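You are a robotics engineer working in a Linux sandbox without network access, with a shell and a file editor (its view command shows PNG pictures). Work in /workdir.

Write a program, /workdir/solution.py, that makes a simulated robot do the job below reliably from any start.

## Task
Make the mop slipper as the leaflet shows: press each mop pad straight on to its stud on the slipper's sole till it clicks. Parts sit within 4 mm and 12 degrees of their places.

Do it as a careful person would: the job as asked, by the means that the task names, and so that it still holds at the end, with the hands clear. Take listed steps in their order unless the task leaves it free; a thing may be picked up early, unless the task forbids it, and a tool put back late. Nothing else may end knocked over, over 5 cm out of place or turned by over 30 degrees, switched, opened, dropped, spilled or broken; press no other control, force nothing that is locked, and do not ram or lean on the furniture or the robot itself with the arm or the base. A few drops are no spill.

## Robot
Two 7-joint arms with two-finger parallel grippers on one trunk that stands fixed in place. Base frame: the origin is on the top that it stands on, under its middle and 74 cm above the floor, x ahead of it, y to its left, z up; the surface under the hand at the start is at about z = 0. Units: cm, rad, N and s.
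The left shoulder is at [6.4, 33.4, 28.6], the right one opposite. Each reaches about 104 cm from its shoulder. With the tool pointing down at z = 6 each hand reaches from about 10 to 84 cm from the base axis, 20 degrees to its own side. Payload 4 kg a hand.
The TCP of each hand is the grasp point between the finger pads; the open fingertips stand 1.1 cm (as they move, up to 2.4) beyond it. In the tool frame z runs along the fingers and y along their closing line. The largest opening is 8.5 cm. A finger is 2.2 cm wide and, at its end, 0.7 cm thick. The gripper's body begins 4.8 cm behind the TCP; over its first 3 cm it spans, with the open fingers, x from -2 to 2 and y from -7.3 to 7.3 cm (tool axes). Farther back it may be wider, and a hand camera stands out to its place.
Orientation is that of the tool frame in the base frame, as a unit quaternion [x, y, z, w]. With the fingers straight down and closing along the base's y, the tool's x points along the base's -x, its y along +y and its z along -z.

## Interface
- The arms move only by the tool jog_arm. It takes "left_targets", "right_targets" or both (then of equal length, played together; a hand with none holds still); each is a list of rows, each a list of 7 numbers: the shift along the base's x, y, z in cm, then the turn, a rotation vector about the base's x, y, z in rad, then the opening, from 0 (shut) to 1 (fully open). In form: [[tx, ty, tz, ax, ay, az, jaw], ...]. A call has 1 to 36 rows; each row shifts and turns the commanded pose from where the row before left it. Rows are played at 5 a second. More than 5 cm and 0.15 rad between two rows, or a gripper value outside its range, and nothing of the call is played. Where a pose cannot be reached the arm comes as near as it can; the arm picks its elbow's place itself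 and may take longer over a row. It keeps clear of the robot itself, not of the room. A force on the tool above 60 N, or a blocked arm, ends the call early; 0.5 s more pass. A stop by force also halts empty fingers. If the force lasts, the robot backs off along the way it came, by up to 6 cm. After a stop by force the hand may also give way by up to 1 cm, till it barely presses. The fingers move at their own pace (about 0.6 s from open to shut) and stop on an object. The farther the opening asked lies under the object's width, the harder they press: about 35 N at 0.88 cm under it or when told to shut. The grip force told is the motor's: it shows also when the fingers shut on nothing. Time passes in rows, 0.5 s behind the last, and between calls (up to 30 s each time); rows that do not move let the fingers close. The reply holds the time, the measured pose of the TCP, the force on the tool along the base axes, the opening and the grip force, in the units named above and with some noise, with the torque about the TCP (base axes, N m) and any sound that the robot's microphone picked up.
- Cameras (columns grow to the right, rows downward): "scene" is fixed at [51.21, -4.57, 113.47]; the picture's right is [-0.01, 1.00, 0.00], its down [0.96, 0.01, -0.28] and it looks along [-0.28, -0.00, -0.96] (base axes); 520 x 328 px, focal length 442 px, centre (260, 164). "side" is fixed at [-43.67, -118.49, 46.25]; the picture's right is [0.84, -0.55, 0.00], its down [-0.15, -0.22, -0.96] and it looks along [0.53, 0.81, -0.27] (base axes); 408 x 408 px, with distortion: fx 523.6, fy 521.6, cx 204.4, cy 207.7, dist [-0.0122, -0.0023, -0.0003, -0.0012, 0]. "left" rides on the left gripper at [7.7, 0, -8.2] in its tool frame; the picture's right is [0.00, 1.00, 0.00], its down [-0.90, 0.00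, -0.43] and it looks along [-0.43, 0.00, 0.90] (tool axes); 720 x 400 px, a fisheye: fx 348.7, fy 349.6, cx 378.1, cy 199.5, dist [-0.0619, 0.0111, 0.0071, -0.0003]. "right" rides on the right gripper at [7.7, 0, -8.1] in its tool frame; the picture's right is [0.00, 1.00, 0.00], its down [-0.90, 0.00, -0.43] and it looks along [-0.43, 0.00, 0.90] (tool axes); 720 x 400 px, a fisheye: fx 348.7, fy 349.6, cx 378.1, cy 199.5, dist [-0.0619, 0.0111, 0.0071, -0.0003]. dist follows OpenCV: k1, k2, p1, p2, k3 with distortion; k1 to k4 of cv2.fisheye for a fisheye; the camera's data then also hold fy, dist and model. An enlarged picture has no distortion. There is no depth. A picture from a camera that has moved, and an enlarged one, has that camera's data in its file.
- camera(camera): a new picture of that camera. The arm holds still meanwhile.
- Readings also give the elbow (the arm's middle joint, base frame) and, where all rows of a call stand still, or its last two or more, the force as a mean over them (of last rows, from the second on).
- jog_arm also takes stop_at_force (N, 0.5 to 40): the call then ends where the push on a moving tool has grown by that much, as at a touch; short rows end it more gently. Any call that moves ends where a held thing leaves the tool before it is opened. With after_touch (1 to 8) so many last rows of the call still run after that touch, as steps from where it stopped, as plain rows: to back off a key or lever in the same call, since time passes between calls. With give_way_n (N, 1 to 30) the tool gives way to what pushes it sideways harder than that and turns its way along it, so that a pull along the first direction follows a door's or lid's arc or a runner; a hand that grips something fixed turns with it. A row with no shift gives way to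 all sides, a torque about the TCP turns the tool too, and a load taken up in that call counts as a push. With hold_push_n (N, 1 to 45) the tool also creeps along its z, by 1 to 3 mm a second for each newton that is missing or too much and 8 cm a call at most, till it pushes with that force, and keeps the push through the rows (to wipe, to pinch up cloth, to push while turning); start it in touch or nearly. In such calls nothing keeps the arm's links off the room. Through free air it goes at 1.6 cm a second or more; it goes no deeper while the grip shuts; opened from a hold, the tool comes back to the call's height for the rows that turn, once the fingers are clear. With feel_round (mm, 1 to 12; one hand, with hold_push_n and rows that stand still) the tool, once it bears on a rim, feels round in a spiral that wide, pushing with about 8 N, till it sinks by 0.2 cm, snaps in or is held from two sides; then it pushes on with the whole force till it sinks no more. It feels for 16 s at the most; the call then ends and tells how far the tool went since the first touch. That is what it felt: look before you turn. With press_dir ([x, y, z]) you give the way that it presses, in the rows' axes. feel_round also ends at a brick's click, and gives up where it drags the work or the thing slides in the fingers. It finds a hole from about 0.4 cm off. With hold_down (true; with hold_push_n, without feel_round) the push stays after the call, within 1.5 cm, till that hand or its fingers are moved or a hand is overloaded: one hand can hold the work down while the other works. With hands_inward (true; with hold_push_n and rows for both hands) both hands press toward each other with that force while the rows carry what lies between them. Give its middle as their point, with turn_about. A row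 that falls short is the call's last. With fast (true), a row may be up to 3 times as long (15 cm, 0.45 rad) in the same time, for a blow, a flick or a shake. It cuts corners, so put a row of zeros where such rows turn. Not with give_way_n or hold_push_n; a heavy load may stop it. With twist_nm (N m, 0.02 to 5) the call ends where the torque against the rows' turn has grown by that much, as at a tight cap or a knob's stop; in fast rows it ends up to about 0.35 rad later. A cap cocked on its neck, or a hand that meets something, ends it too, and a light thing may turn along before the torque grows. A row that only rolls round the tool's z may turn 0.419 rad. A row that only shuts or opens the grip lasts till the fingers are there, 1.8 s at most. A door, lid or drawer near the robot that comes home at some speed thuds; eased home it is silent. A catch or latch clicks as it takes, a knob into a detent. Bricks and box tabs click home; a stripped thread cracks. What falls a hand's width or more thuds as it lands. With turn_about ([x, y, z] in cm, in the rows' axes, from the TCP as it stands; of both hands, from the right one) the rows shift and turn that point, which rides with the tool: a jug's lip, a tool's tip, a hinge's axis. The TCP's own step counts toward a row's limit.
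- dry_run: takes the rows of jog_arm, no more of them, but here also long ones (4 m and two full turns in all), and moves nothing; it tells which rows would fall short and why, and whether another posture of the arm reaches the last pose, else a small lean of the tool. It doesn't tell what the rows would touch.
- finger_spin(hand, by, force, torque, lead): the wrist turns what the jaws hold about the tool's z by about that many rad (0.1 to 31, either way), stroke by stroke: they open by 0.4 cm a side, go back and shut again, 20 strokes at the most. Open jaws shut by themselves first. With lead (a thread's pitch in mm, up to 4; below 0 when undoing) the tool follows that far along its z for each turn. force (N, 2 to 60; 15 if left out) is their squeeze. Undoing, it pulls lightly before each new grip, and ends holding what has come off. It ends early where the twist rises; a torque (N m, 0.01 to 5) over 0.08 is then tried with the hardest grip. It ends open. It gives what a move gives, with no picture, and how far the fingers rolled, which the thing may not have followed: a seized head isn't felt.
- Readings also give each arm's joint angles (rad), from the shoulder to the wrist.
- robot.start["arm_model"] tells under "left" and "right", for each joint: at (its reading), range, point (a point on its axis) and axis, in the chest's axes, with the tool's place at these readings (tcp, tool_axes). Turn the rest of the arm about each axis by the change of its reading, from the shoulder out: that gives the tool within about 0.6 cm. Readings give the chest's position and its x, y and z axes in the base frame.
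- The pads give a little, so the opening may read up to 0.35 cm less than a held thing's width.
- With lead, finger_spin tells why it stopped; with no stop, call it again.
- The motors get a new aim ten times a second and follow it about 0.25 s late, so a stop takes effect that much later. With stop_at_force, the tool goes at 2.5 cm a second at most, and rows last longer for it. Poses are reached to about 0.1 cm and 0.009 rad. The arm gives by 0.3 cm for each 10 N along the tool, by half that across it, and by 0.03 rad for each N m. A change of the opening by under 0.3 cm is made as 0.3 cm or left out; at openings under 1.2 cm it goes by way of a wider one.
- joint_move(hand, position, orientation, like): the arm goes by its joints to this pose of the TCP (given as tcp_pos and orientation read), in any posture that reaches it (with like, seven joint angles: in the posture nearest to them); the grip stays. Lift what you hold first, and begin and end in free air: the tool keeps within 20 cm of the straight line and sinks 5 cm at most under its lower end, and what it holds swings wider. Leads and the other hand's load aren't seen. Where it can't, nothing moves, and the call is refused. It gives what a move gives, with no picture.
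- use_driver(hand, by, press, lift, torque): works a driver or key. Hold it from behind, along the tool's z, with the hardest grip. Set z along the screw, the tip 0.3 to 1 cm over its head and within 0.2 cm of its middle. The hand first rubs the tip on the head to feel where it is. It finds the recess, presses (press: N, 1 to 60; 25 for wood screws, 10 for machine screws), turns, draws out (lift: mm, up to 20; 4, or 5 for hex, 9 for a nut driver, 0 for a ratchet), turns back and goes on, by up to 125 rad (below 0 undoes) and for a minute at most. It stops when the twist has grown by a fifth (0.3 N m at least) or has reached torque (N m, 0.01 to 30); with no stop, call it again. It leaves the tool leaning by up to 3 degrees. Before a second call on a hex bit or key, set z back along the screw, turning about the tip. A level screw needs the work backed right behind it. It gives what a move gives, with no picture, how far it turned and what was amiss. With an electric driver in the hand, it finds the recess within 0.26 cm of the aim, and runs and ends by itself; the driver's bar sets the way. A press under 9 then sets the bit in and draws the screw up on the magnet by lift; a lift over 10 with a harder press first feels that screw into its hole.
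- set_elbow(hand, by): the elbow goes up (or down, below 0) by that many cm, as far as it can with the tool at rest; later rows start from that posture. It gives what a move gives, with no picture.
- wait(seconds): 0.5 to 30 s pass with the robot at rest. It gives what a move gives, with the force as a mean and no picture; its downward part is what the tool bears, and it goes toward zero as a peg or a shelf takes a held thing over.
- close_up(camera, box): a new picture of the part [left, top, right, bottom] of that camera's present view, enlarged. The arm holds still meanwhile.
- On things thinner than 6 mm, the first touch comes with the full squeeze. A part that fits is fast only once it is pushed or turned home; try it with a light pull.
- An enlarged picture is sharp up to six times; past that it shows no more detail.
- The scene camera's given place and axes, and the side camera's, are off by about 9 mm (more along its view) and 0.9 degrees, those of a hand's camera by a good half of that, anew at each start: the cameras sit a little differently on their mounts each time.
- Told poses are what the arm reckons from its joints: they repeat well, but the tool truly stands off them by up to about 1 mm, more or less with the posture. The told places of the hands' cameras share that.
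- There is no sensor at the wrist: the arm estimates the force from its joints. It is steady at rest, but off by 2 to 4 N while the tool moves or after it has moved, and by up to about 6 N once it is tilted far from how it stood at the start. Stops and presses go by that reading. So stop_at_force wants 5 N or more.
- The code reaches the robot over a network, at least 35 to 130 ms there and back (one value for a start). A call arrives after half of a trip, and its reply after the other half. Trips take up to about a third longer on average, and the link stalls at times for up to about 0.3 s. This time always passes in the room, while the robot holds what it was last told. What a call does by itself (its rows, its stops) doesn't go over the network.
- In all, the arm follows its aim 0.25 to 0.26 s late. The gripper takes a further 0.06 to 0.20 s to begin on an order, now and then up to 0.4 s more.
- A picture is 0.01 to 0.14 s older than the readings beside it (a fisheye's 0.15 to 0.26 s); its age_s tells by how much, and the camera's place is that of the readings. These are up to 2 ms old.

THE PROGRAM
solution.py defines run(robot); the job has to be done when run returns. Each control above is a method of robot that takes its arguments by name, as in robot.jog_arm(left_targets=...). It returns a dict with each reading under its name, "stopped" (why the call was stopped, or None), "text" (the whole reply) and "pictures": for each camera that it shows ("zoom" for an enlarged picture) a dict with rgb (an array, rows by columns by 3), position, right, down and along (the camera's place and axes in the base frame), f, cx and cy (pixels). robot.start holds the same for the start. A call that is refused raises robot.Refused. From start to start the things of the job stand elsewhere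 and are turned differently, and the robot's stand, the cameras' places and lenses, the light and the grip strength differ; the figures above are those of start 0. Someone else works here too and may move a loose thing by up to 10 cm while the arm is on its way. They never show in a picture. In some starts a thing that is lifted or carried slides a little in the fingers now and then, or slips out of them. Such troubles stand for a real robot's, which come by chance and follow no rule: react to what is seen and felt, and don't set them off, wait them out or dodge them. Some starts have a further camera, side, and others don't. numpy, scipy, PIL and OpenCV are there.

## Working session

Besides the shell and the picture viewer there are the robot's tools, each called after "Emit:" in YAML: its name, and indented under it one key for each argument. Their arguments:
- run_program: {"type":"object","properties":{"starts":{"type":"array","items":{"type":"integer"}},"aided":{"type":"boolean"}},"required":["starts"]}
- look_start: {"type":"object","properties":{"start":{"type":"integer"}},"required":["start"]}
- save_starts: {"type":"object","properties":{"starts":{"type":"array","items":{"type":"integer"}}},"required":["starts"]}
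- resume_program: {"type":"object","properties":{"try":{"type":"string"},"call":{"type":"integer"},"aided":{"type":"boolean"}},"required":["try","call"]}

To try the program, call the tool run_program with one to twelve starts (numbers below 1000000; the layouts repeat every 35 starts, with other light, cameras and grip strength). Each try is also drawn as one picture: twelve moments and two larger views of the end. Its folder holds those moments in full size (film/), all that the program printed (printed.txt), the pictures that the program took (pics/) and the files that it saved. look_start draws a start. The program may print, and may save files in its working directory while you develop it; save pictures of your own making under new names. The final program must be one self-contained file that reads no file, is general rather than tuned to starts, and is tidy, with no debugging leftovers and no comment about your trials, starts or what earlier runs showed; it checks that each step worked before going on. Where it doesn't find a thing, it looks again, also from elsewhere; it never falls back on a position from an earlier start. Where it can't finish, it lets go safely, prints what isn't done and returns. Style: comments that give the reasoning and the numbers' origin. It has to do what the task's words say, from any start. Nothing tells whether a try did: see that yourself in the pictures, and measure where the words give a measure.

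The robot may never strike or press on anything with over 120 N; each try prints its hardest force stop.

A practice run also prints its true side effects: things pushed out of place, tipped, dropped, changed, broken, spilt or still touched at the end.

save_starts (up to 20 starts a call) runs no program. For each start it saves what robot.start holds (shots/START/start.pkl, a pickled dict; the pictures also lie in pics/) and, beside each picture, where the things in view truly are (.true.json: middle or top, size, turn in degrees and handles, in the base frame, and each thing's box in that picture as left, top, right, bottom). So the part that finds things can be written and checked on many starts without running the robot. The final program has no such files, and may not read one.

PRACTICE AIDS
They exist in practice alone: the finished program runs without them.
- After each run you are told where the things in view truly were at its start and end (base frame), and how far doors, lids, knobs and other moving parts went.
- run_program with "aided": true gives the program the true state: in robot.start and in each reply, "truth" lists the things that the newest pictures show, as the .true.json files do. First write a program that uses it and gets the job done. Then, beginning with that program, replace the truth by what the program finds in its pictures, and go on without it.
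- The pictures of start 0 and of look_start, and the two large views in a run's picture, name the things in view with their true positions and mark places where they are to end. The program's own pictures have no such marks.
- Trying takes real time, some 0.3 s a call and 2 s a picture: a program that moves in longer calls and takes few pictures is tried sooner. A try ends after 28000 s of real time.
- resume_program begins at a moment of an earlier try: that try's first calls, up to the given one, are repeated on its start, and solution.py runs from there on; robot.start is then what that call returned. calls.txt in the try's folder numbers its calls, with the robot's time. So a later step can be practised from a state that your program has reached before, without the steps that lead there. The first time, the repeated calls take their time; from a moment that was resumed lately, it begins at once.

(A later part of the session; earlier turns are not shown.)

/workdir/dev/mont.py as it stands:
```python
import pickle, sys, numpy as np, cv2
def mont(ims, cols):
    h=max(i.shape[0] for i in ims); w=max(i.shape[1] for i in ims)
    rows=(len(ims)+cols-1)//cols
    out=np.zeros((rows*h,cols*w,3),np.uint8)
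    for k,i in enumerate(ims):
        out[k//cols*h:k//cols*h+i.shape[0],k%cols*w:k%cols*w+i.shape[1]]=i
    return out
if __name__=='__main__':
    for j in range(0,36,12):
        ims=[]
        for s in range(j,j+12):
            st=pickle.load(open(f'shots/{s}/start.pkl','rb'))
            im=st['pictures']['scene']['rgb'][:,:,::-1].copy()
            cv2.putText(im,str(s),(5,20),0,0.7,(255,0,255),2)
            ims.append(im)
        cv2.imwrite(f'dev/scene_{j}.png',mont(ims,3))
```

View /workdir/dev/scene_0.png

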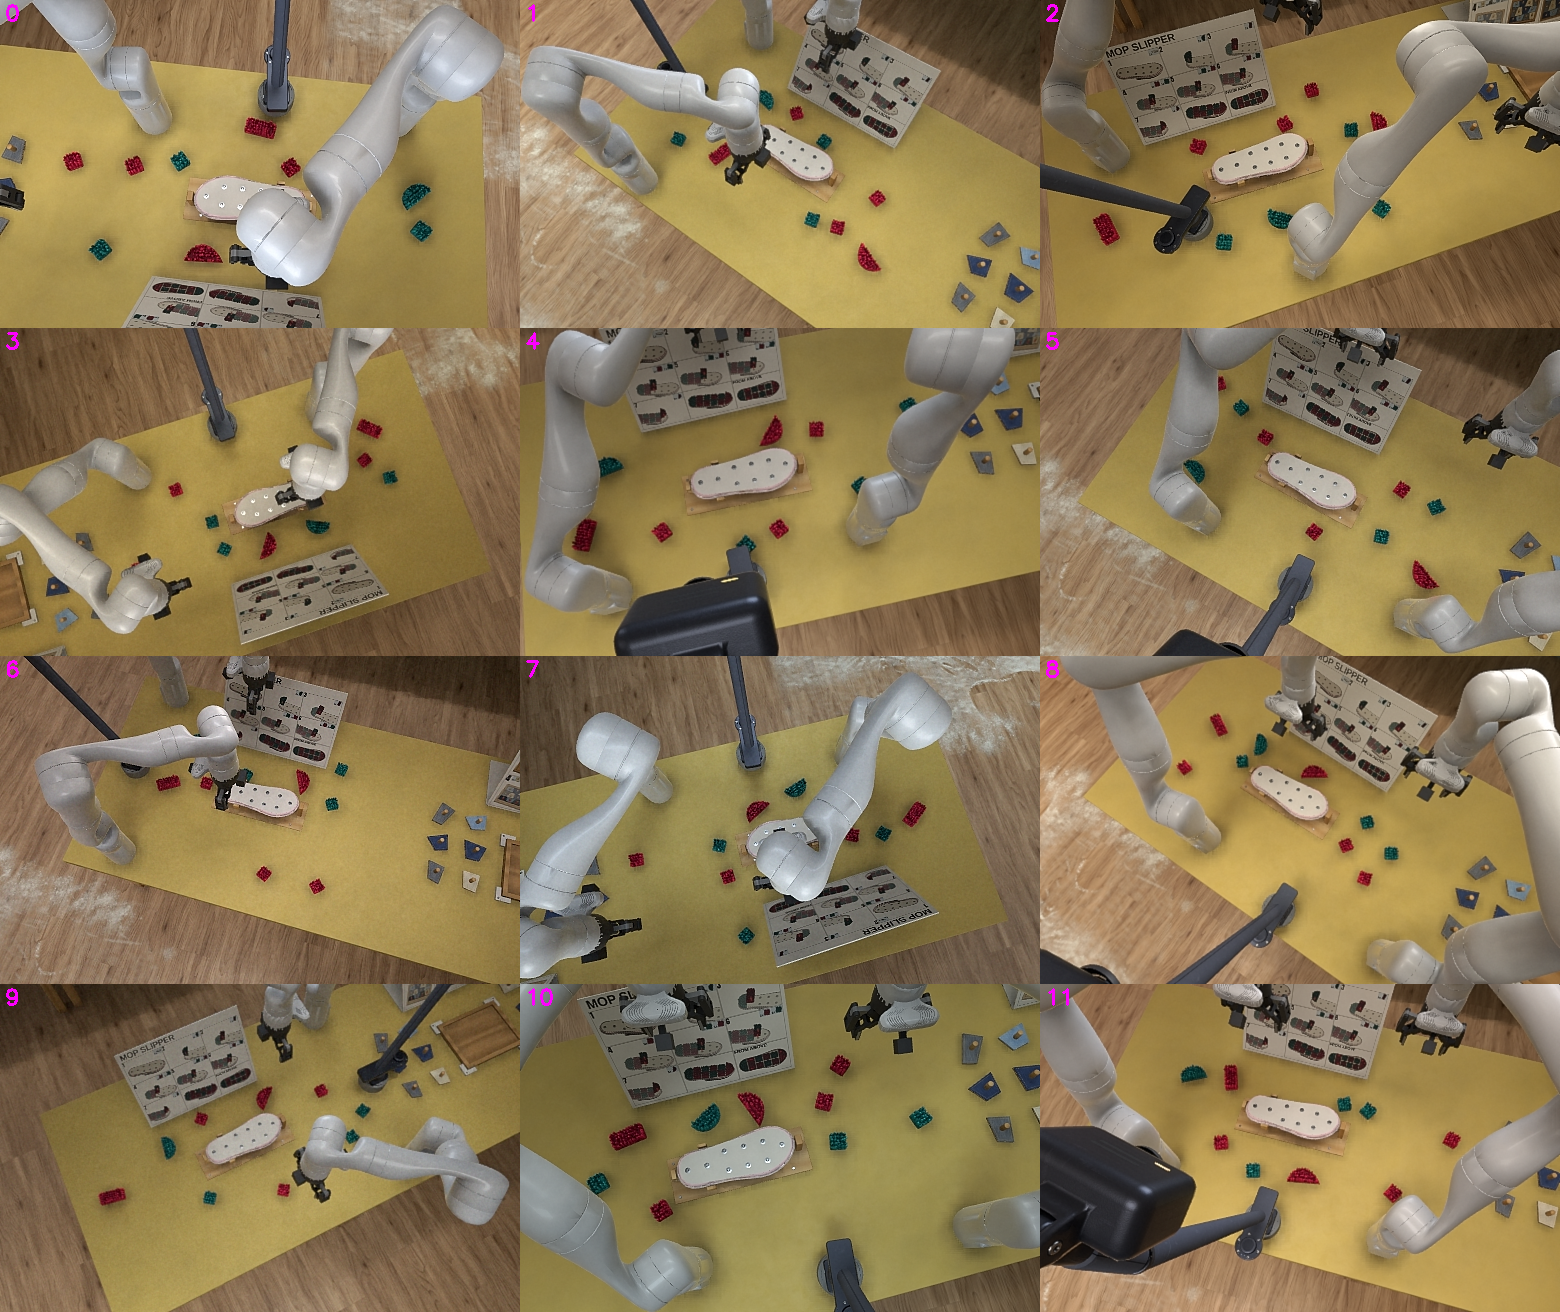

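View /workdir/dev/scene_12.png

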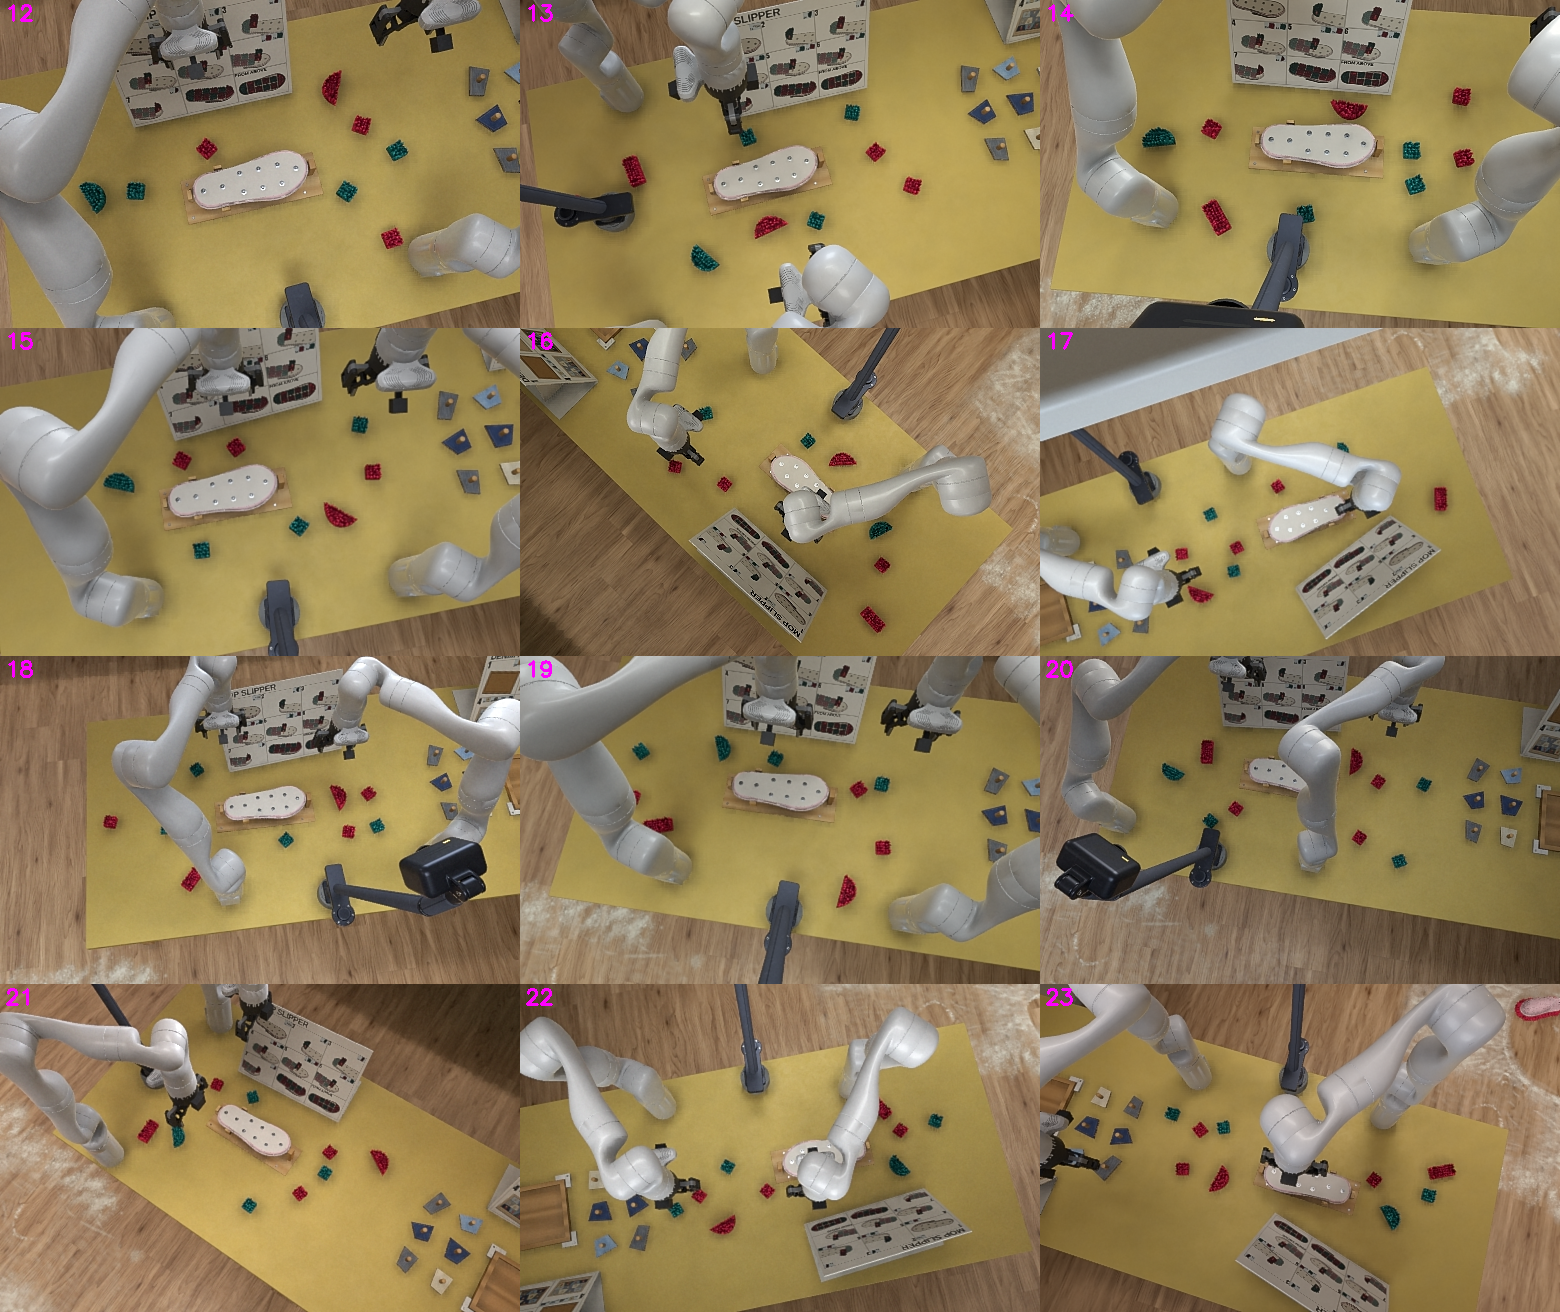

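```bash
cd /workdir; cat > dev/truth.py <<'EOF'
import json, glob
def things(s):
    th={}
    for f in glob.glob(f'/workdir/shots/{s%35}/pics/*.true.json')+glob.glob(f'/workdir/shots/{s%35+35}/pics/*.true.json'):
        for t in json.load(open(f))['things']:
            th[(t['name'],tuple(t['centre']))]=t
    return list(th.values())
EOF
cd dev; python3 - <<'EOF'
from truth import *
import numpy as np, cv2
from collections import Counter
from mont import mont
ims=[]
names=Counter()
mind=[]
for s in range(35):
    T=things(s)
    names.update(t['name'] for t in T)
    S=2.0
    im=np.full((230,390,3),255,np.uint8)
    P=lambda x,y:(int(195-y*S),int(200-x*S))
    for t in T:
        c=t['centre'];a=np.radians(t['yaw']);R=np.array([[np.cos(a),-np.sin(a)],[np.sin(a),np.cos(a)]])
        pts=[R@(np.array(t['size'][:2])/2*k)+c[:2] for k in ([1,1],[1,-1],[-1,-1],[-1,1])]
        col=(0,0,255) if t['name'].startswith('red') and 'pad' in t['name'] else (160,160,0) if t['name'].startswith('teal') else (0,0,0)
        cv2.polylines(im,[np.array([P(*p) for p in pts])],True,col,1)
    for y in (33,-33): cv2.circle(im,P(6,y),10,(128,128,128),-1)
    cv2.circle(im,P(0,0),6,(128,128,128),-1)
    cv2.putText(im,str(s),(5,20),0,0.7,(255,0,255),2)
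    cv2.rectangle(im,(0,0),(389,229),(0,0,0))
    ims.append(im)
    pads=[t for t in T if 'mop pad' in t['name']]
    C=np.array([t['centre'][:2] for t in pads])
    D=np.linalg.norm(C[:,None]-C[None],axis=2)+np.eye(len(C))*99
    sl=[t for t in T if 'slipper' in t['name']][0]
    print(s,len(pads),'mind',D.min().round(1),'x',C[:,0].min(),C[:,0].max(),'y',C[:,1].min(),C[:,1].max(),'far',np.linalg.norm(C-sl['centre'][:2],axis=1).max().round(1), sorted(Counter(t['name'][:-8] for t in pads).items()) if s<2 else hash(tuple(sorted(t['name'] for t in pads)))%1000)
print(names)
cv2.imwrite('layouts.png',mont(ims,5))
EOF
```

```text
0 9 mind 9.7 x 8.7 42.2 y -53.7 37.2 far 48.5 [('red long', 1), ('red square', 3), ('red toe', 1), ('teal heel', 1), ('teal square', 3)]
1 9 mind 8.1 x 6.3 77.5 y -15.5 14.3 far 38.7 [('red long', 1), ('red square', 3), ('red toe', 1), ('teal heel', 1), ('teal square', 3)]
2 11 mind 0.1 x -12.7 54.2 y -44.0 20.5 far 45.9 189
3 9 mind 9.9 x 15.1 44.3 y -42.3 47.1 far 49.6 992
4 9 mind 9.6 x 9.1 40.3 y -56.0 37.9 far 50.8 992
5 9 mind 11.5 x 16.1 46.2 y -32.2 52.4 far 47.4 992
6 9 mind 13.3 x 13.9 75.5 y -29.9 16.1 far 35.6 992
7 9 mind 10.3 x 14.7 58.5 y -42.9 50.3 far 50.0 992
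8 9 mind 9.4 x 21.9 45.6 y -20.4 55.9 far 39.7 992
9 9 mind 11.0 x 9.5 100.6 y -14.9 21.3 far 47.9 992
10 9 mind 10.6 x 19.9 50.1 y -26.3 53.6 far 46.1 992
11 9 mind 7.6 x 13.0 42.3 y -45.4 37.7 far 48.2 992
12 9 mind 9.9 x 11.7 53.3 y -34.3 50.6 far 47.0 992
13 9 mind 12.7 x -9.5 79.8 y -16.4 16.8 far 50.8 992
14 9 mind 8.9 x 5.6 45.3 y -40.6 37.0 far 40.8 992
15 9 mind 10.1 x 16.6 47.4 y -28.1 54.4 far 43.1 992
16 9 mind 12.3 x 15.6 54.3 y -36.2 51.9 far 49.1 992
17 9 mind 8.1 x 18.8 48.8 y 1.1 91.6 far 47.8 992
18 9 mind 10.0 x 11.7 50.6 y -20.0 69.9 far 52.6 992
19 9 mind 7.4 x 8.5 45.3 y -24.5 53.5 far 46.1 992
20 9 mind 9.5 x 10.7 42.1 y -66.1 20.8 far 46.7 992
21 9 mind 7.7 x 11.5 85.8 y -21.0 17.6 far 45.4 992
22 9 mind 8.9 x 14.7 49.9 y -30.6 60.2 far 52.0 992
23 9 mind 7.9 x 20.9 39.8 y -37.7 55.0 far 51.7 992
24 9 mind 8.0 x 15.8 44.1 y -24.3 45.8 far 47.5 992
25 9 mind 10.8 x 13.3 47.2 y -34.7 61.1 far 48.8 992
26 9 mind 9.6 x 14.0 46.3 y -45.6 47.1 far 50.3 992
27 9 mind 10.7 x 12.8 50.3 y -33.2 53.4 far 45.7 992
28 9 mind 12.5 x 12.9 42.8 y -28.5 57.3 far 46.1 992
29 9 mind 10.7 x 8.2 87.8 y -19.8 17.7 far 44.0 992
30 9 mind 11.1 x 15.5 46.9 y -26.5 59.7 far 48.2 992
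31 9 mind 9.7 x 14.9 41.6 y -25.5 63.5 far 46.4 992
32 9 mind 8.8 x 10.7 42.0 y -42.7 42.8 far 43.1 992
33 9 mind 9.7 x 22.2 70.6 y -20.0 12.9 far 28.5 992
34 9 mind 10.4 x -8.8 65.9 y -43.0 22.3 far 45.7 992
Counter({'teal square mop pad': 106, 'red square mop pad': 105, 'red toe mop pad': 36, 'teal heel mop pad': 35, 'red long mop pad': 35, 'leaflet': 35, 'studded slipper': 35, 'grey denim patch': 17, 'dark denim patch': 13, 'pale denim patch': 3, 'cream denim patch': 2})
```

View /workdir/dev/layouts.png

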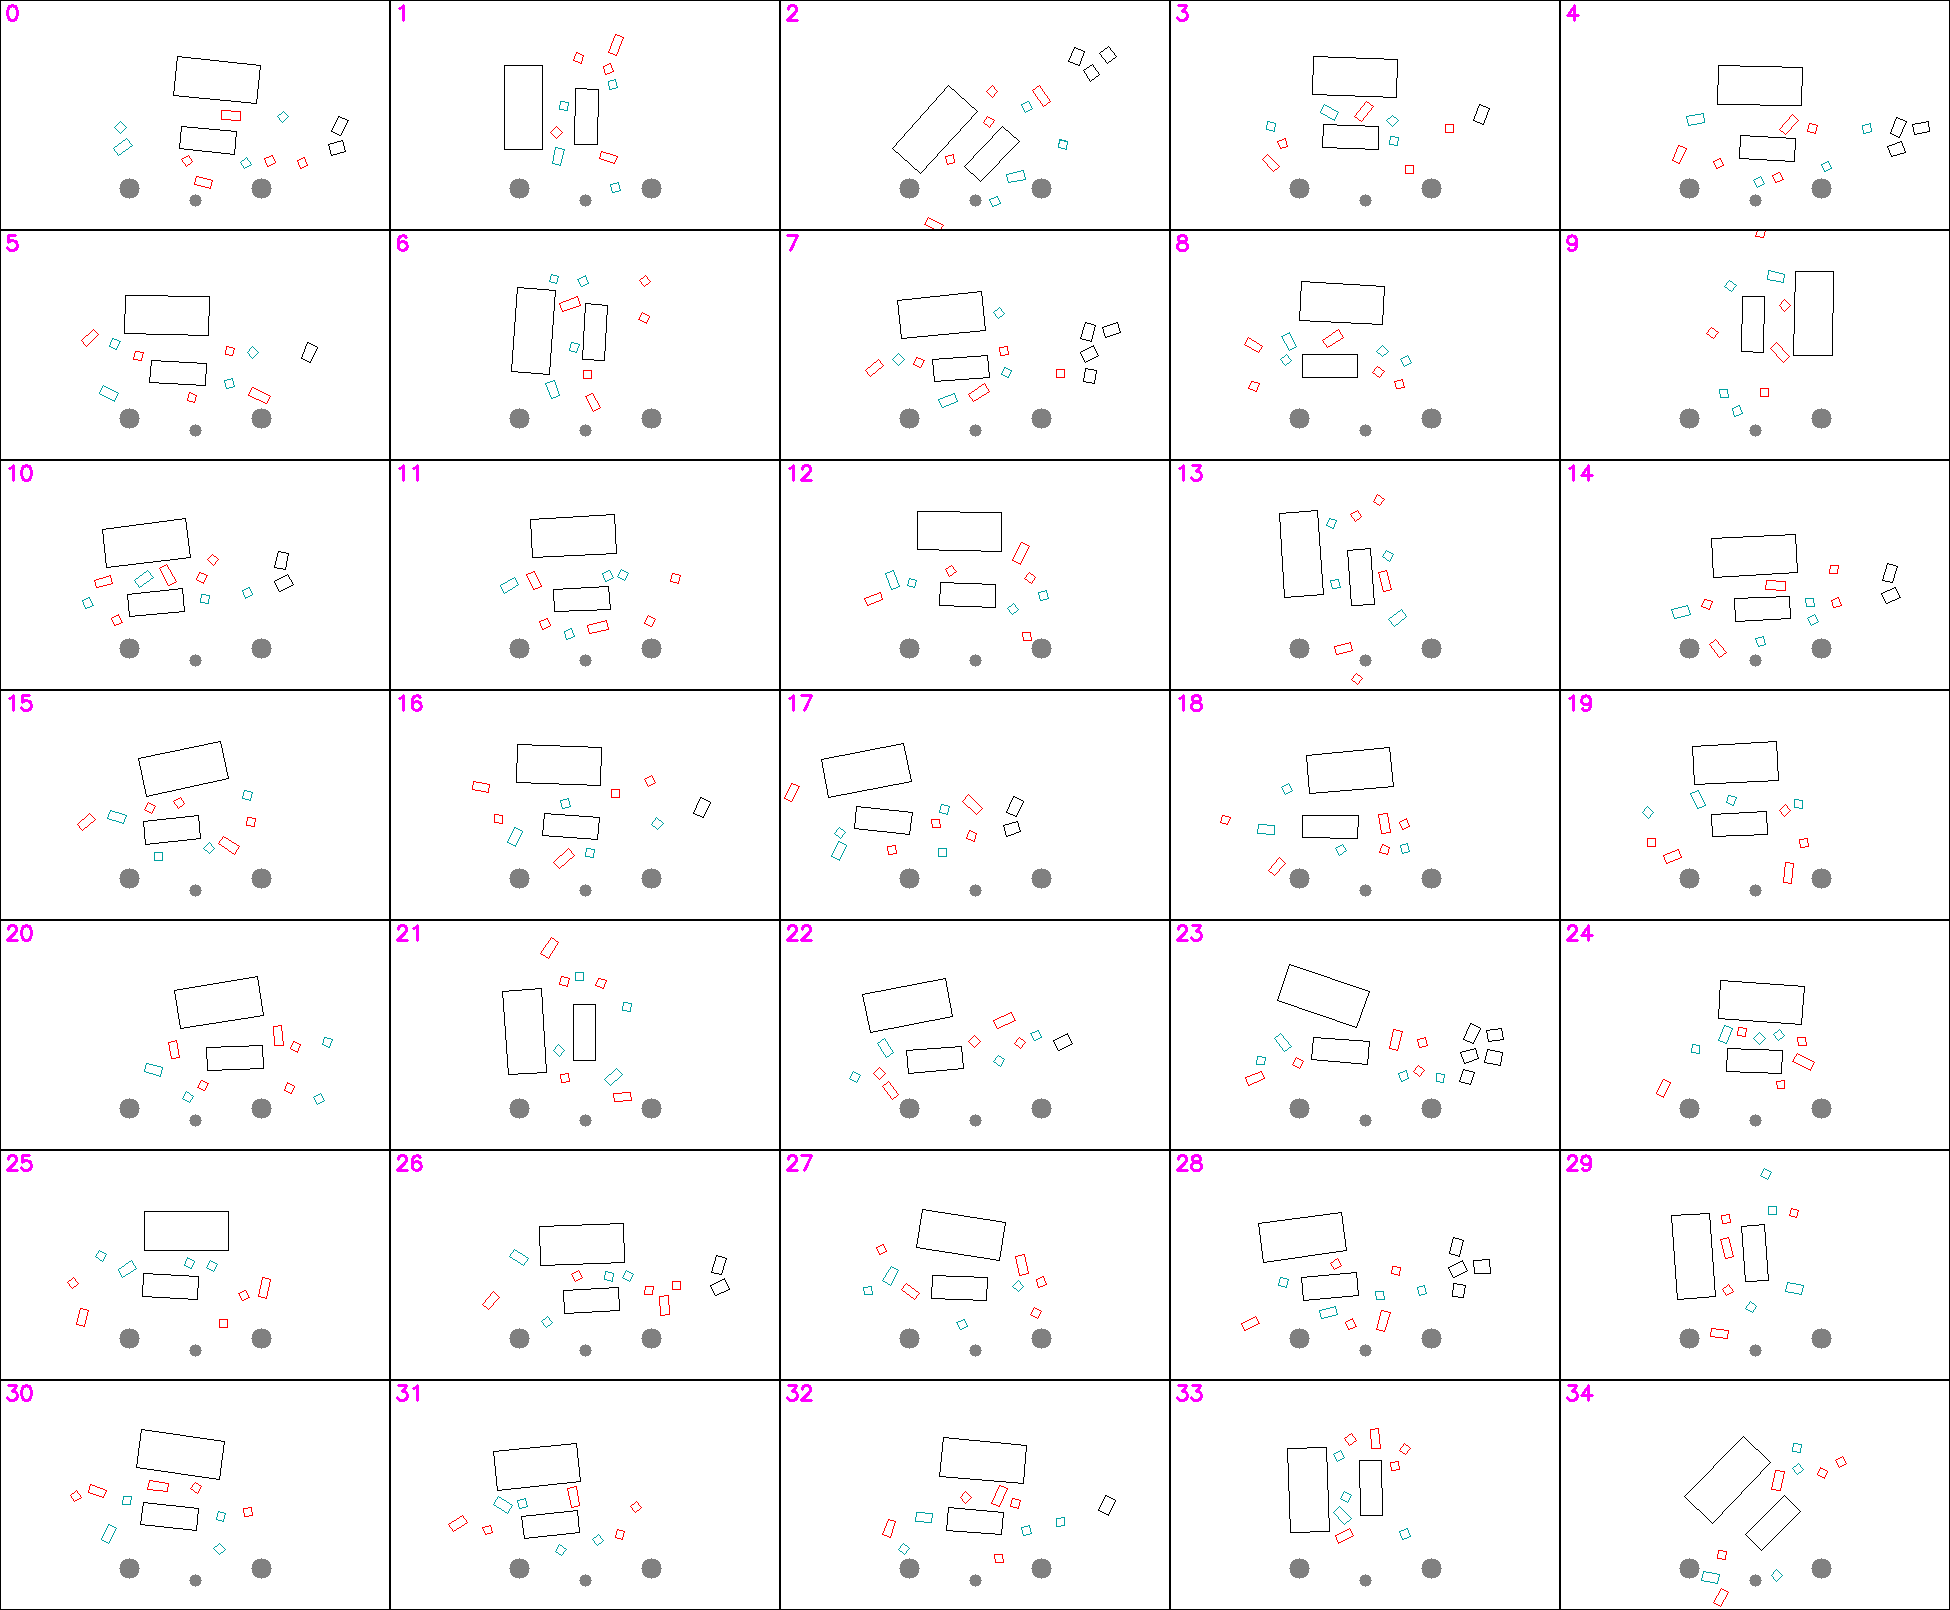

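```bash
cd /workdir; cat > dev/base.py <<'EOF'
import numpy as np, cv2, pickle
from scipy.spatial.transform import Rotation as Rot
def down(yaw, tilt=0.0):
    return Rot.from_euler('z', yaw).as_matrix() @ Rot.from_euler('y', -tilt).as_matrix() @ np.diag([-1., 1, -1])
class B:
    def __init__(s, robot):
        s.r = robot; s.last = robot.start; s.n=0
        s.p = {h: np.array(s.last[h+'_tcp_pos']) for h in ('left','right')}
        s.R = {h: Rot.from_quat(s.last[h+'_orientation']).as_matrix() for h in ('left','right')}
        s.j = {'left':1.0,'right':1.0}
    def go(s, h, p=None, R=None, jaw=None, step=4.0, hold=0, **kw):
        p = s.p[h] if p is None else np.array(p,float); R = s.R[h] if R is None else R
        jaw = s.j[h] if jaw is None else jaw
        d = p - s.p[h]; rv = Rot.from_matrix(R @ s.R[h].T).as_rotvec()
        n = max(1, int(np.ceil(max(np.linalg.norm(d)/step, np.linalg.norm(rv)/0.14))))
        rows = [[*(d/n), *(rv/n), jaw]]*n + [[0,0,0,0,0,0,jaw]]*hold
        rows = [[float(v) for v in r] for r in rows]
        while rows:
            s.last = s.r.jog_arm(**{h+'_targets': rows[:36]}, **kw); rows = rows[36:]
        s.p[h] = p; s.R[h] = R; s.j[h]=jaw
        if s.last['stopped']:
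            s.p[h]=np.array(s.last[h+'_tcp_pos'])
        s.show(h)
        return s.last
    def show(s,h):
        L=s.last
        print(h,L['clock'],L[h+'_tcp_pos'],'F',L[h+'_contact_force'],'M',L[h+'_moment'],'w',L[h+'_gripper_width'],L[h+'_grasp_force'],'stop',L['stopped'],list(L.get('pictures',{})), [l for l in L['text'].split('\n') if not l.startswith(('left_','right_','chest','clock'))])
    def pic(s, h, name, box=None):
        r = s.r.camera(camera=h) if box is None else s.r.close_up(camera=h, box=box)
        p = r['pictures'][h if box is None else 'zoom']
        cv2.imwrite(name+'.png', p['rgb'][:,:,::-1])
        pickle.dump(r, open(name+'.pkl','wb'))
        print(name, {a:(b.shape if a=='rgb' else b) for a,b in p.items()})
        return p
EOF
cat > dev/e1.py <<'EOF'
def run(robot):
    b=B(robot)
    b.go('left',[36,-8,30],down(0,0.5))
    print(b.last['text'])
    b.pic('left','leaf')
    b.pic('left','leaf_z',[200,20,560,300])
    b.pic('left','leaf_z1',[380,170,560,290])
    b.pic('left','leaf_z2',[200,170,380,290])
    b.go('left',[30,-6.5,24],down(0,-0.44))
    b.pic('left','slip')
    b.pic('left','slip_z',[180,100,580,300])
    b.go('left',[42.2,-18,12],down(0))
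    b.pic('left','toe')
    b.pic('left','toe_z',[280,60,480,220])
    print(robot.dry_run(left_targets=[[80,0,0,0,0,0,1]]))
EOF
cat dev/base.py dev/e1.py > solution.py
```

```text
(no output)
```

Emit:
run_program:
  starts: [0]
  aided: true

```text
start 0: the program ran to its end; ended at 7 s after 12 calls; force stops 0; side effects: none; picture: runs/003_start0/film.png
truly, at the start (base frame, cm): teal heel mop pad middle [26.6, 36.1, 1.3], turned 38.0 degrees; red long mop pad middle [8.7, -4.1, 1.3], turned -14.0 degrees; teal square mop pad middle [18.3, -25.4, 1.3], turned -56.0 degrees; red square mop pad middle [19.7, 3.9, 1.3], turned -145.0 degrees; red square mop pad middle [19.6, -37.5, 1.3], turned -67.0 degrees; teal square mop pad middle [36.2, 37.2, 1.3], turned 48.0 degrees; teal square mop pad middle [41.6, -44.0, 1.3], turned 133.0 degrees; red square mop pad middle [18.6, -53.7, 1.3], turned -158.0 degrees; red toe mop pad middle [42.2, -18.0, 1.3], turned 178.0 degrees; leaflet middle [59.8, -10.9, 13.3], turned -96.0 degrees; studded slipper middle [29.9, -6.5, 4.9], turned -96.0 degrees; grey denim patch middle [37.0, -72.4, 1.9], turned -116.0 degrees; dark denim patch middle [26.1, -71.0, 1.9], turned -74.0 degrees
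truly, at the end (base frame, cm): teal heel mop pad middle [26.6, 36.1, 1.3], turned 38.0 degrees; red long mop pad middle [8.7, -4.1, 1.3], turned -14.0 degrees; teal square mop pad middle [18.3, -25.4, 1.3], turned -56.0 degrees; red square mop pad middle [19.7, 3.9, 1.3], turned -145.0 degrees; red square mop pad middle [19.6, -37.5, 1.3], turned -67.0 degrees; teal square mop pad middle [36.2, 37.2, 1.3], turned 48.0 degrees; teal square mop pad middle [41.6, -44.0, 1.3], turned 133.0 degrees; red square mop pad middle [18.6, -53.7, 1.3], turned -158.0 degrees; red toe mop pad middle [42.2, -18.0, 1.3], turned 178.0 degrees; studded slipper middle [29.9, -6.5, 4.9], turned -96.0 degrees; leaflet middle [59.8, -10.9, 13.3], turned -96.0 degrees; grey denim patch middle [37.0, -72.4, 1.9], turned -116.0 degrees; dark denim patch middle [26.1, -71.0, 1.9], turned -74.0 degrees
1, -0.0003]), 'model': 'fisheye', 'age_s': 0.242, 'rgb': (400, 720, 3)}
toe_z {'position': array([ 34.66, -18.11,  20.14]), 'right': array([ 6.0e-04,  1.0e+00, -4.2e-03]), 'down': array([0.903 , 0.0012, 0.4297]), 'along': array([ 0.4297, -0.004 , -0.9029]), 'f': 1132.5, 'cx': 352.5, 'cy': 576.2, 'age_s': 0.252, 'rgb': (720, 720, 3)}
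{'stopped': None, 'text': 'left hand would fall short: row 1 (row 1: joint 4 at its end (1 is at the shoulder); short by 65.0 cm and 0.0 rad; no clear posture reaches the last pose from here)', 'left hand would fall short': 'row 1 (row 1: joint 4 at its end (1 is at the shoulder); short by 65.0 cm and 0.0 rad; no clear posture reaches the last pose from here)', 'truth': [{'name': 'teal heel mop pad', 'centre': [26.6, 36.1, 1.3], 'size': [4.4, 8.3, 2.6], 'yaw': 38.0, 'tilt': 0, 'foot_top_z': [0.0, 2.6]}, {'name': 'red long mop pad', 'centre': [8.7, -4.1, 1.3], 'size': [4.0, 8.3, 2.6], 'yaw': -14.0, 'tilt': 0, 'foot_top_z': [0.0, 2.6]}, {'name': 'teal square mop pad', 'centre': [18.3, -25.4, 1.3], 'size': [4.0, 4.0, 2.6], 'yaw': -56.0, 'tilt': 0, 'foot_top_z': [0.0, 2.6]}, {'name': 'red square mop pad', 'centre': [19.7, 3.9, 1.3], 'size': [4.0, 4.0, 2.6], 'yaw': -145.0, 'tilt': 0, 'foot_top_z': [0.0, 2.6]}, {'name': 'red square mop pad', 'centre': [19.6, -37.5, 1.3], 'size': [4.0, 4.0, 2.6], 'yaw': -67.0, 'tilt': 0, 'foot_top_z': [0.0, 2.6]}, {'name': 'teal square mop pad', 'centre': [36.2, 37.2, 1.3], 'size': [4.0, 4.0, 2.6], 'yaw': 48.0, 'tilt': 0, 'foot_top_z': [0.0, 2.6]}, {'name': 'teal square mop pad', 'centre': [41.6, -44.0, 1.3], 'size': [4.0, 4.0, 2.6], 'yaw': 133.0, 'tilt': 0, 'foot_top_z': [0.0, 2.6]}, {'name': 'red square mop pad', 'centre': [18.6, -53.7, 1.3], 'size': [4.0, 4.0, 2.6], 'yaw': -158.0, 'tilt': 0, 'foot_top_z': [0.0, 2.6]}, {'name': 'red toe mop pad', 'centre': [42.2, -18.0, 1.3], 'size': [4.4, 9.7, 2.6], 'yaw': 178.0, 'tilt': 0, 'foot_top_z': [0.0, 2.6]}, {'name': 'studded slipper', 'centre': [29.9, -6.5, 4.9], 'size': [27.8, 11.3, 7.4], 'yaw': -96.0, 'tilt': 0, 'foot_top_z': [1.2, 8.6]}, {'name': 'leaflet', 'centre': [59.8, -10.9, 13.3], 'size':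 [42.0, 19.3, 26.5], 'yaw': -96.0, 'tilt': 0, 'foot_top_z': [0.0, 26.5]}, {'name': 'grey denim patch', 'centre': [37.0, -72.4, 1.9], 'size': [5.3, 8.4, 3.7], 'yaw': -116.0, 'tilt': 0, 'foot_top_z': [0.0, 3.7]}, {'name': 'dark denim patch', 'centre': [26.1, -71.0, 1.9], 'size': [7.5, 5.6, 3.7], 'yaw': -74.0, 'tilt': 0, 'foot_top_z': [0.0, 3.7]}], 'pictures': {}}
```

```bash
cd /workdir; ls -R runs/003_start0; cut -c1-600 runs/003_start0/printed.txt | head -60; cat runs/003_start0/calls.txt | cut -c1-200
```

```text
runs/003_start0:
calls.txt
film
film.png
leaf.pkl
leaf.png
leaf_z.pkl
leaf_z.png
leaf_z1.pkl
leaf_z1.png
leaf_z2.pkl
leaf_z2.png
pics
printed.txt
slip.pkl
slip.png
slip_z.pkl
slip_z.png
solution.py
toe.pkl
toe.png
toe_z.pkl
toe_z.png

runs/003_start0/film:
00_0s.png
01_0s.png
02_0s.png
03_6s.png
04_6s.png
05_6s.png
06_6s.png
07_6s.png
08_6s.png
09_7s.png
10_7s.png
11_7s.png

runs/003_start0/pics:
000_left.json
000_left.png
000_right.json
000_right.png
000_scene.json
000_scene.png
000_side.json
000_side.png
002_left.json
002_left.png
003_zoom.json
003_zoom.png
004_zoom.json
004_zoom.png
005_zoom.json
005_zoom.png
007_left.json
007_left.png
008_zoom.json
008_zoom.png
011_left.json
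011_left.png
012_zoom.json
012_zoom.png
left 1.4 [36.1, -7.97, 30.07] F [-0.6, 0.8, 1.2] M [0.0, -0.16, -0.03] w 8.52 0.0 stop None [] ["left joints allow a turn about the tool's z of: [1.396, -5.585]"]
clock: 1.4
left_tcp_pos: [36.1, -7.97, 30.07]
left_orientation: [-0.001, 0.969, 0.001, 0.249]
left_contact_force: [-0.6, 0.8, 1.2]
left_moment: [0.0, -0.16, -0.03]
left_gripper_width: 8.52
left_grasp_force: 0.0
left_joint angles: [1.349, 0.346, 0.19, 1.583, 0.459, 1.065, 1.766]
left_elbow: [9.71, 19.1, 68.1]
right_tcp_pos: [37.35, -50.32, 38.9]
right_orientation: [0.0, 1.0, 0.0, -0.001]
right_contact_force: [-0.2, 0.1, -0.3]
right_moment: [-0.04, -0.03, -0.01]
right_gripper_width: 8.52
right_grasp_force: 0.0
right_joint angles: [0.014, 0.106, 0.6, 1.499, -0.059, 1.557, -2.559]
right_elbow: [10.81, -33.59, 70.4]
left joints allow a turn about the tool's z of: [1.396, -5.585]
chest position: [-0.0, -0.0, 28.59]
chest axes: [[1.0, 0.0, 0.0], [0.0, 1.0, 0.0], [0.0, 0.0, 1.0]]
leaf {'position': array([25.51, -8.11, 33.61]), 'right': array([-0.0026,  1.    ,  0.0018]), 'down': array([0.5846, 0.    , 0.8114]), 'along': array([ 0.8114,  0.0031, -0.5846]), 'f': 348.7, 'cx': 378.1, 'cy': 199.5, 'fy': 349.6, 'dist': array([-0.0619,  0.0111,  0.0071, -0.0003]), 'model': 'fisheye', 'age_s': 0.25, 'rgb': (400, 720, 3)}
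leaf_z {'position': array([25.53, -8.1 , 33.58]), 'right': array([-0.0026,  1.    ,  0.0025]), 'down': array([ 5.855e-01, -5.000e-04,  8.107e-01]), 'along': array([ 0.8107,  0.0035, -0.5855]), 'f': 544.3, 'cx': 354.9, 'cy': 448.0, 'age_s': 0.233, 'rgb': (720, 720, 3)}
leaf_z1 {'position': array([25.54, -8.1 , 33.58]), 'right': array([-0.0027,  1.    ,  0.0025]), 'down': array([ 5.859e-01, -4.000e-04,  8.104e-01]), 'along': array([ 0.8104,  0.0036, -0.5859]), 'f': 1200.0, 'cx': -6.6, 'cy': 236.8, 'age_s': 0.26, 'rgb': (720, 720, 3)}
leaf_z2 {'position': array([25.54, -8.09, 33.58]), 'right': array([-0.0028,  1.    ,  0.0025]), 'down': array([ 5.861e-01, -4.000e-04,  8.103e-01]), 'along': array([ 0.8103,  0.0037, -0.5861]), 'f': 1209.9, 'cx': 712.8, 'cy': 236.4, 'age_s': 0.257, 'rgb': (720, 720, 3)}
left 4.1 [29.98, -6.55, 24.06] F [0.1, 0.7, 1.6] M [0.26, -0.08, 0.13] w 8.52 0.1 stop None [] ["left joints allow a turn about the tool's z of: [1.745, -5.934]"]
slip {'position': array([26.63, -6.57, 34.59]), 'right': array([ 0.0043,  1.    , -0.001 ]), 'down': array([ 1.    , -0.0043,  0.0041]), 'along': array([ 0.0041, -0.0011, -1.    ]), 'f': 348.7, 'cx': 378.1, 'cy': 199.5, 'fy': 349.6, 'dist': array([-0.0619,  0.0111,  0.0071, -0.0003]), 'model': 'fisheye', 'age_s': 0.251, 'rgb': (400, 720, 3)}
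slip_z {'position': array([26.65, -6.56, 34.58]), 'right': array([ 4.1e-03,  1.0e+00, -5.0e-04]), 'down': array([ 1.    , -0.0041,  0.0042]), 'along': array([ 4.2e-03, -5.0e-04, -1.0e+00]), 'f': 521.7, 'cx': 355.3, 'cy': 358.8, 'age_s': 0.248, 'rgb': (720, 720, 3)}
left 6.2 [42.23, -18.06, 11.99] F [1.2, 1.2, 2.6] M [-0.18, 0.23, 0.04] w 8.52 0.1 stop None [] ["left joints allow a turn about the tool's z of: [1.222, -5.76]"]
toe {'position': array([ 34.68, -18.11,  20.13]), 'right': array([ 4.0e-04,  1.0e+00, -3.1e-03]), 'down': array([0.9033, 0.001 , 0.4291]), 'along': array([ 0.4291, -0.003 , -0.9032]), 'f': 348.7, 'cx': 378.1, 'cy': 199.5, 'fy': 349.6, 'dist': array([-0.0619,  0.0111,  0.0071, -0.0003]), 'model': 'fisheye', 'age_s': 0.242, 'rgb': (400, 720, 3)}
toe_z {'position': array([ 34.66, -18.11,  20.14]), 'right': array([ 6.0e-04,  1.0e+00, -4.2e-03]), 'down': array([0.903 , 0.0012, 0.4297]), 'along': array([ 0.4297, -0.004 , -0.9029]), 'f': 1132.5, 'cx': 352.5, 'cy': 576.2, 'age_s': 0.252, 'rgb': (720, 720, 3)}
{'stopped': None, 'text': 'left hand would fall short: row 1 (row 1: joint 4 at its end (1 is at the shoulder); short by 65.0 cm and 0.0 rad; no clear posture reaches the last pose from here)', 'left hand would fall short': 'row 1 (row 1: joint 4 at its end (1 is at the shoulder); short by 65.0 cm and 0.0 rad; no clear posture reaches the last pose from here)', 'truth': [{'name': 'teal heel mop pad', 'centre': [26.6, 36.1, 1.3], 'size': [4.4, 8.3, 2.6], 'yaw': 38.0, 'tilt': 0, 'foot_top_z': [0.0, 2.6]}, {'name': 'red long mop pad', 'centre': [8.7, -4.1, 1.3], 'size': [4.0, 8.3, 2.6], 'yaw': -1
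1 1.4 s jog_arm
2 1.5 s camera
3 1.8 s close_up
4 1.9 s close_up
5 2.1 s close_up
6 4.1 s jog_arm
7 4.2 s camera
8 4.4 s close_up
9 6.2 s jog_arm
10 6.3 s camera
11 6.4 s close_up
12 6.6 s dry_run
```

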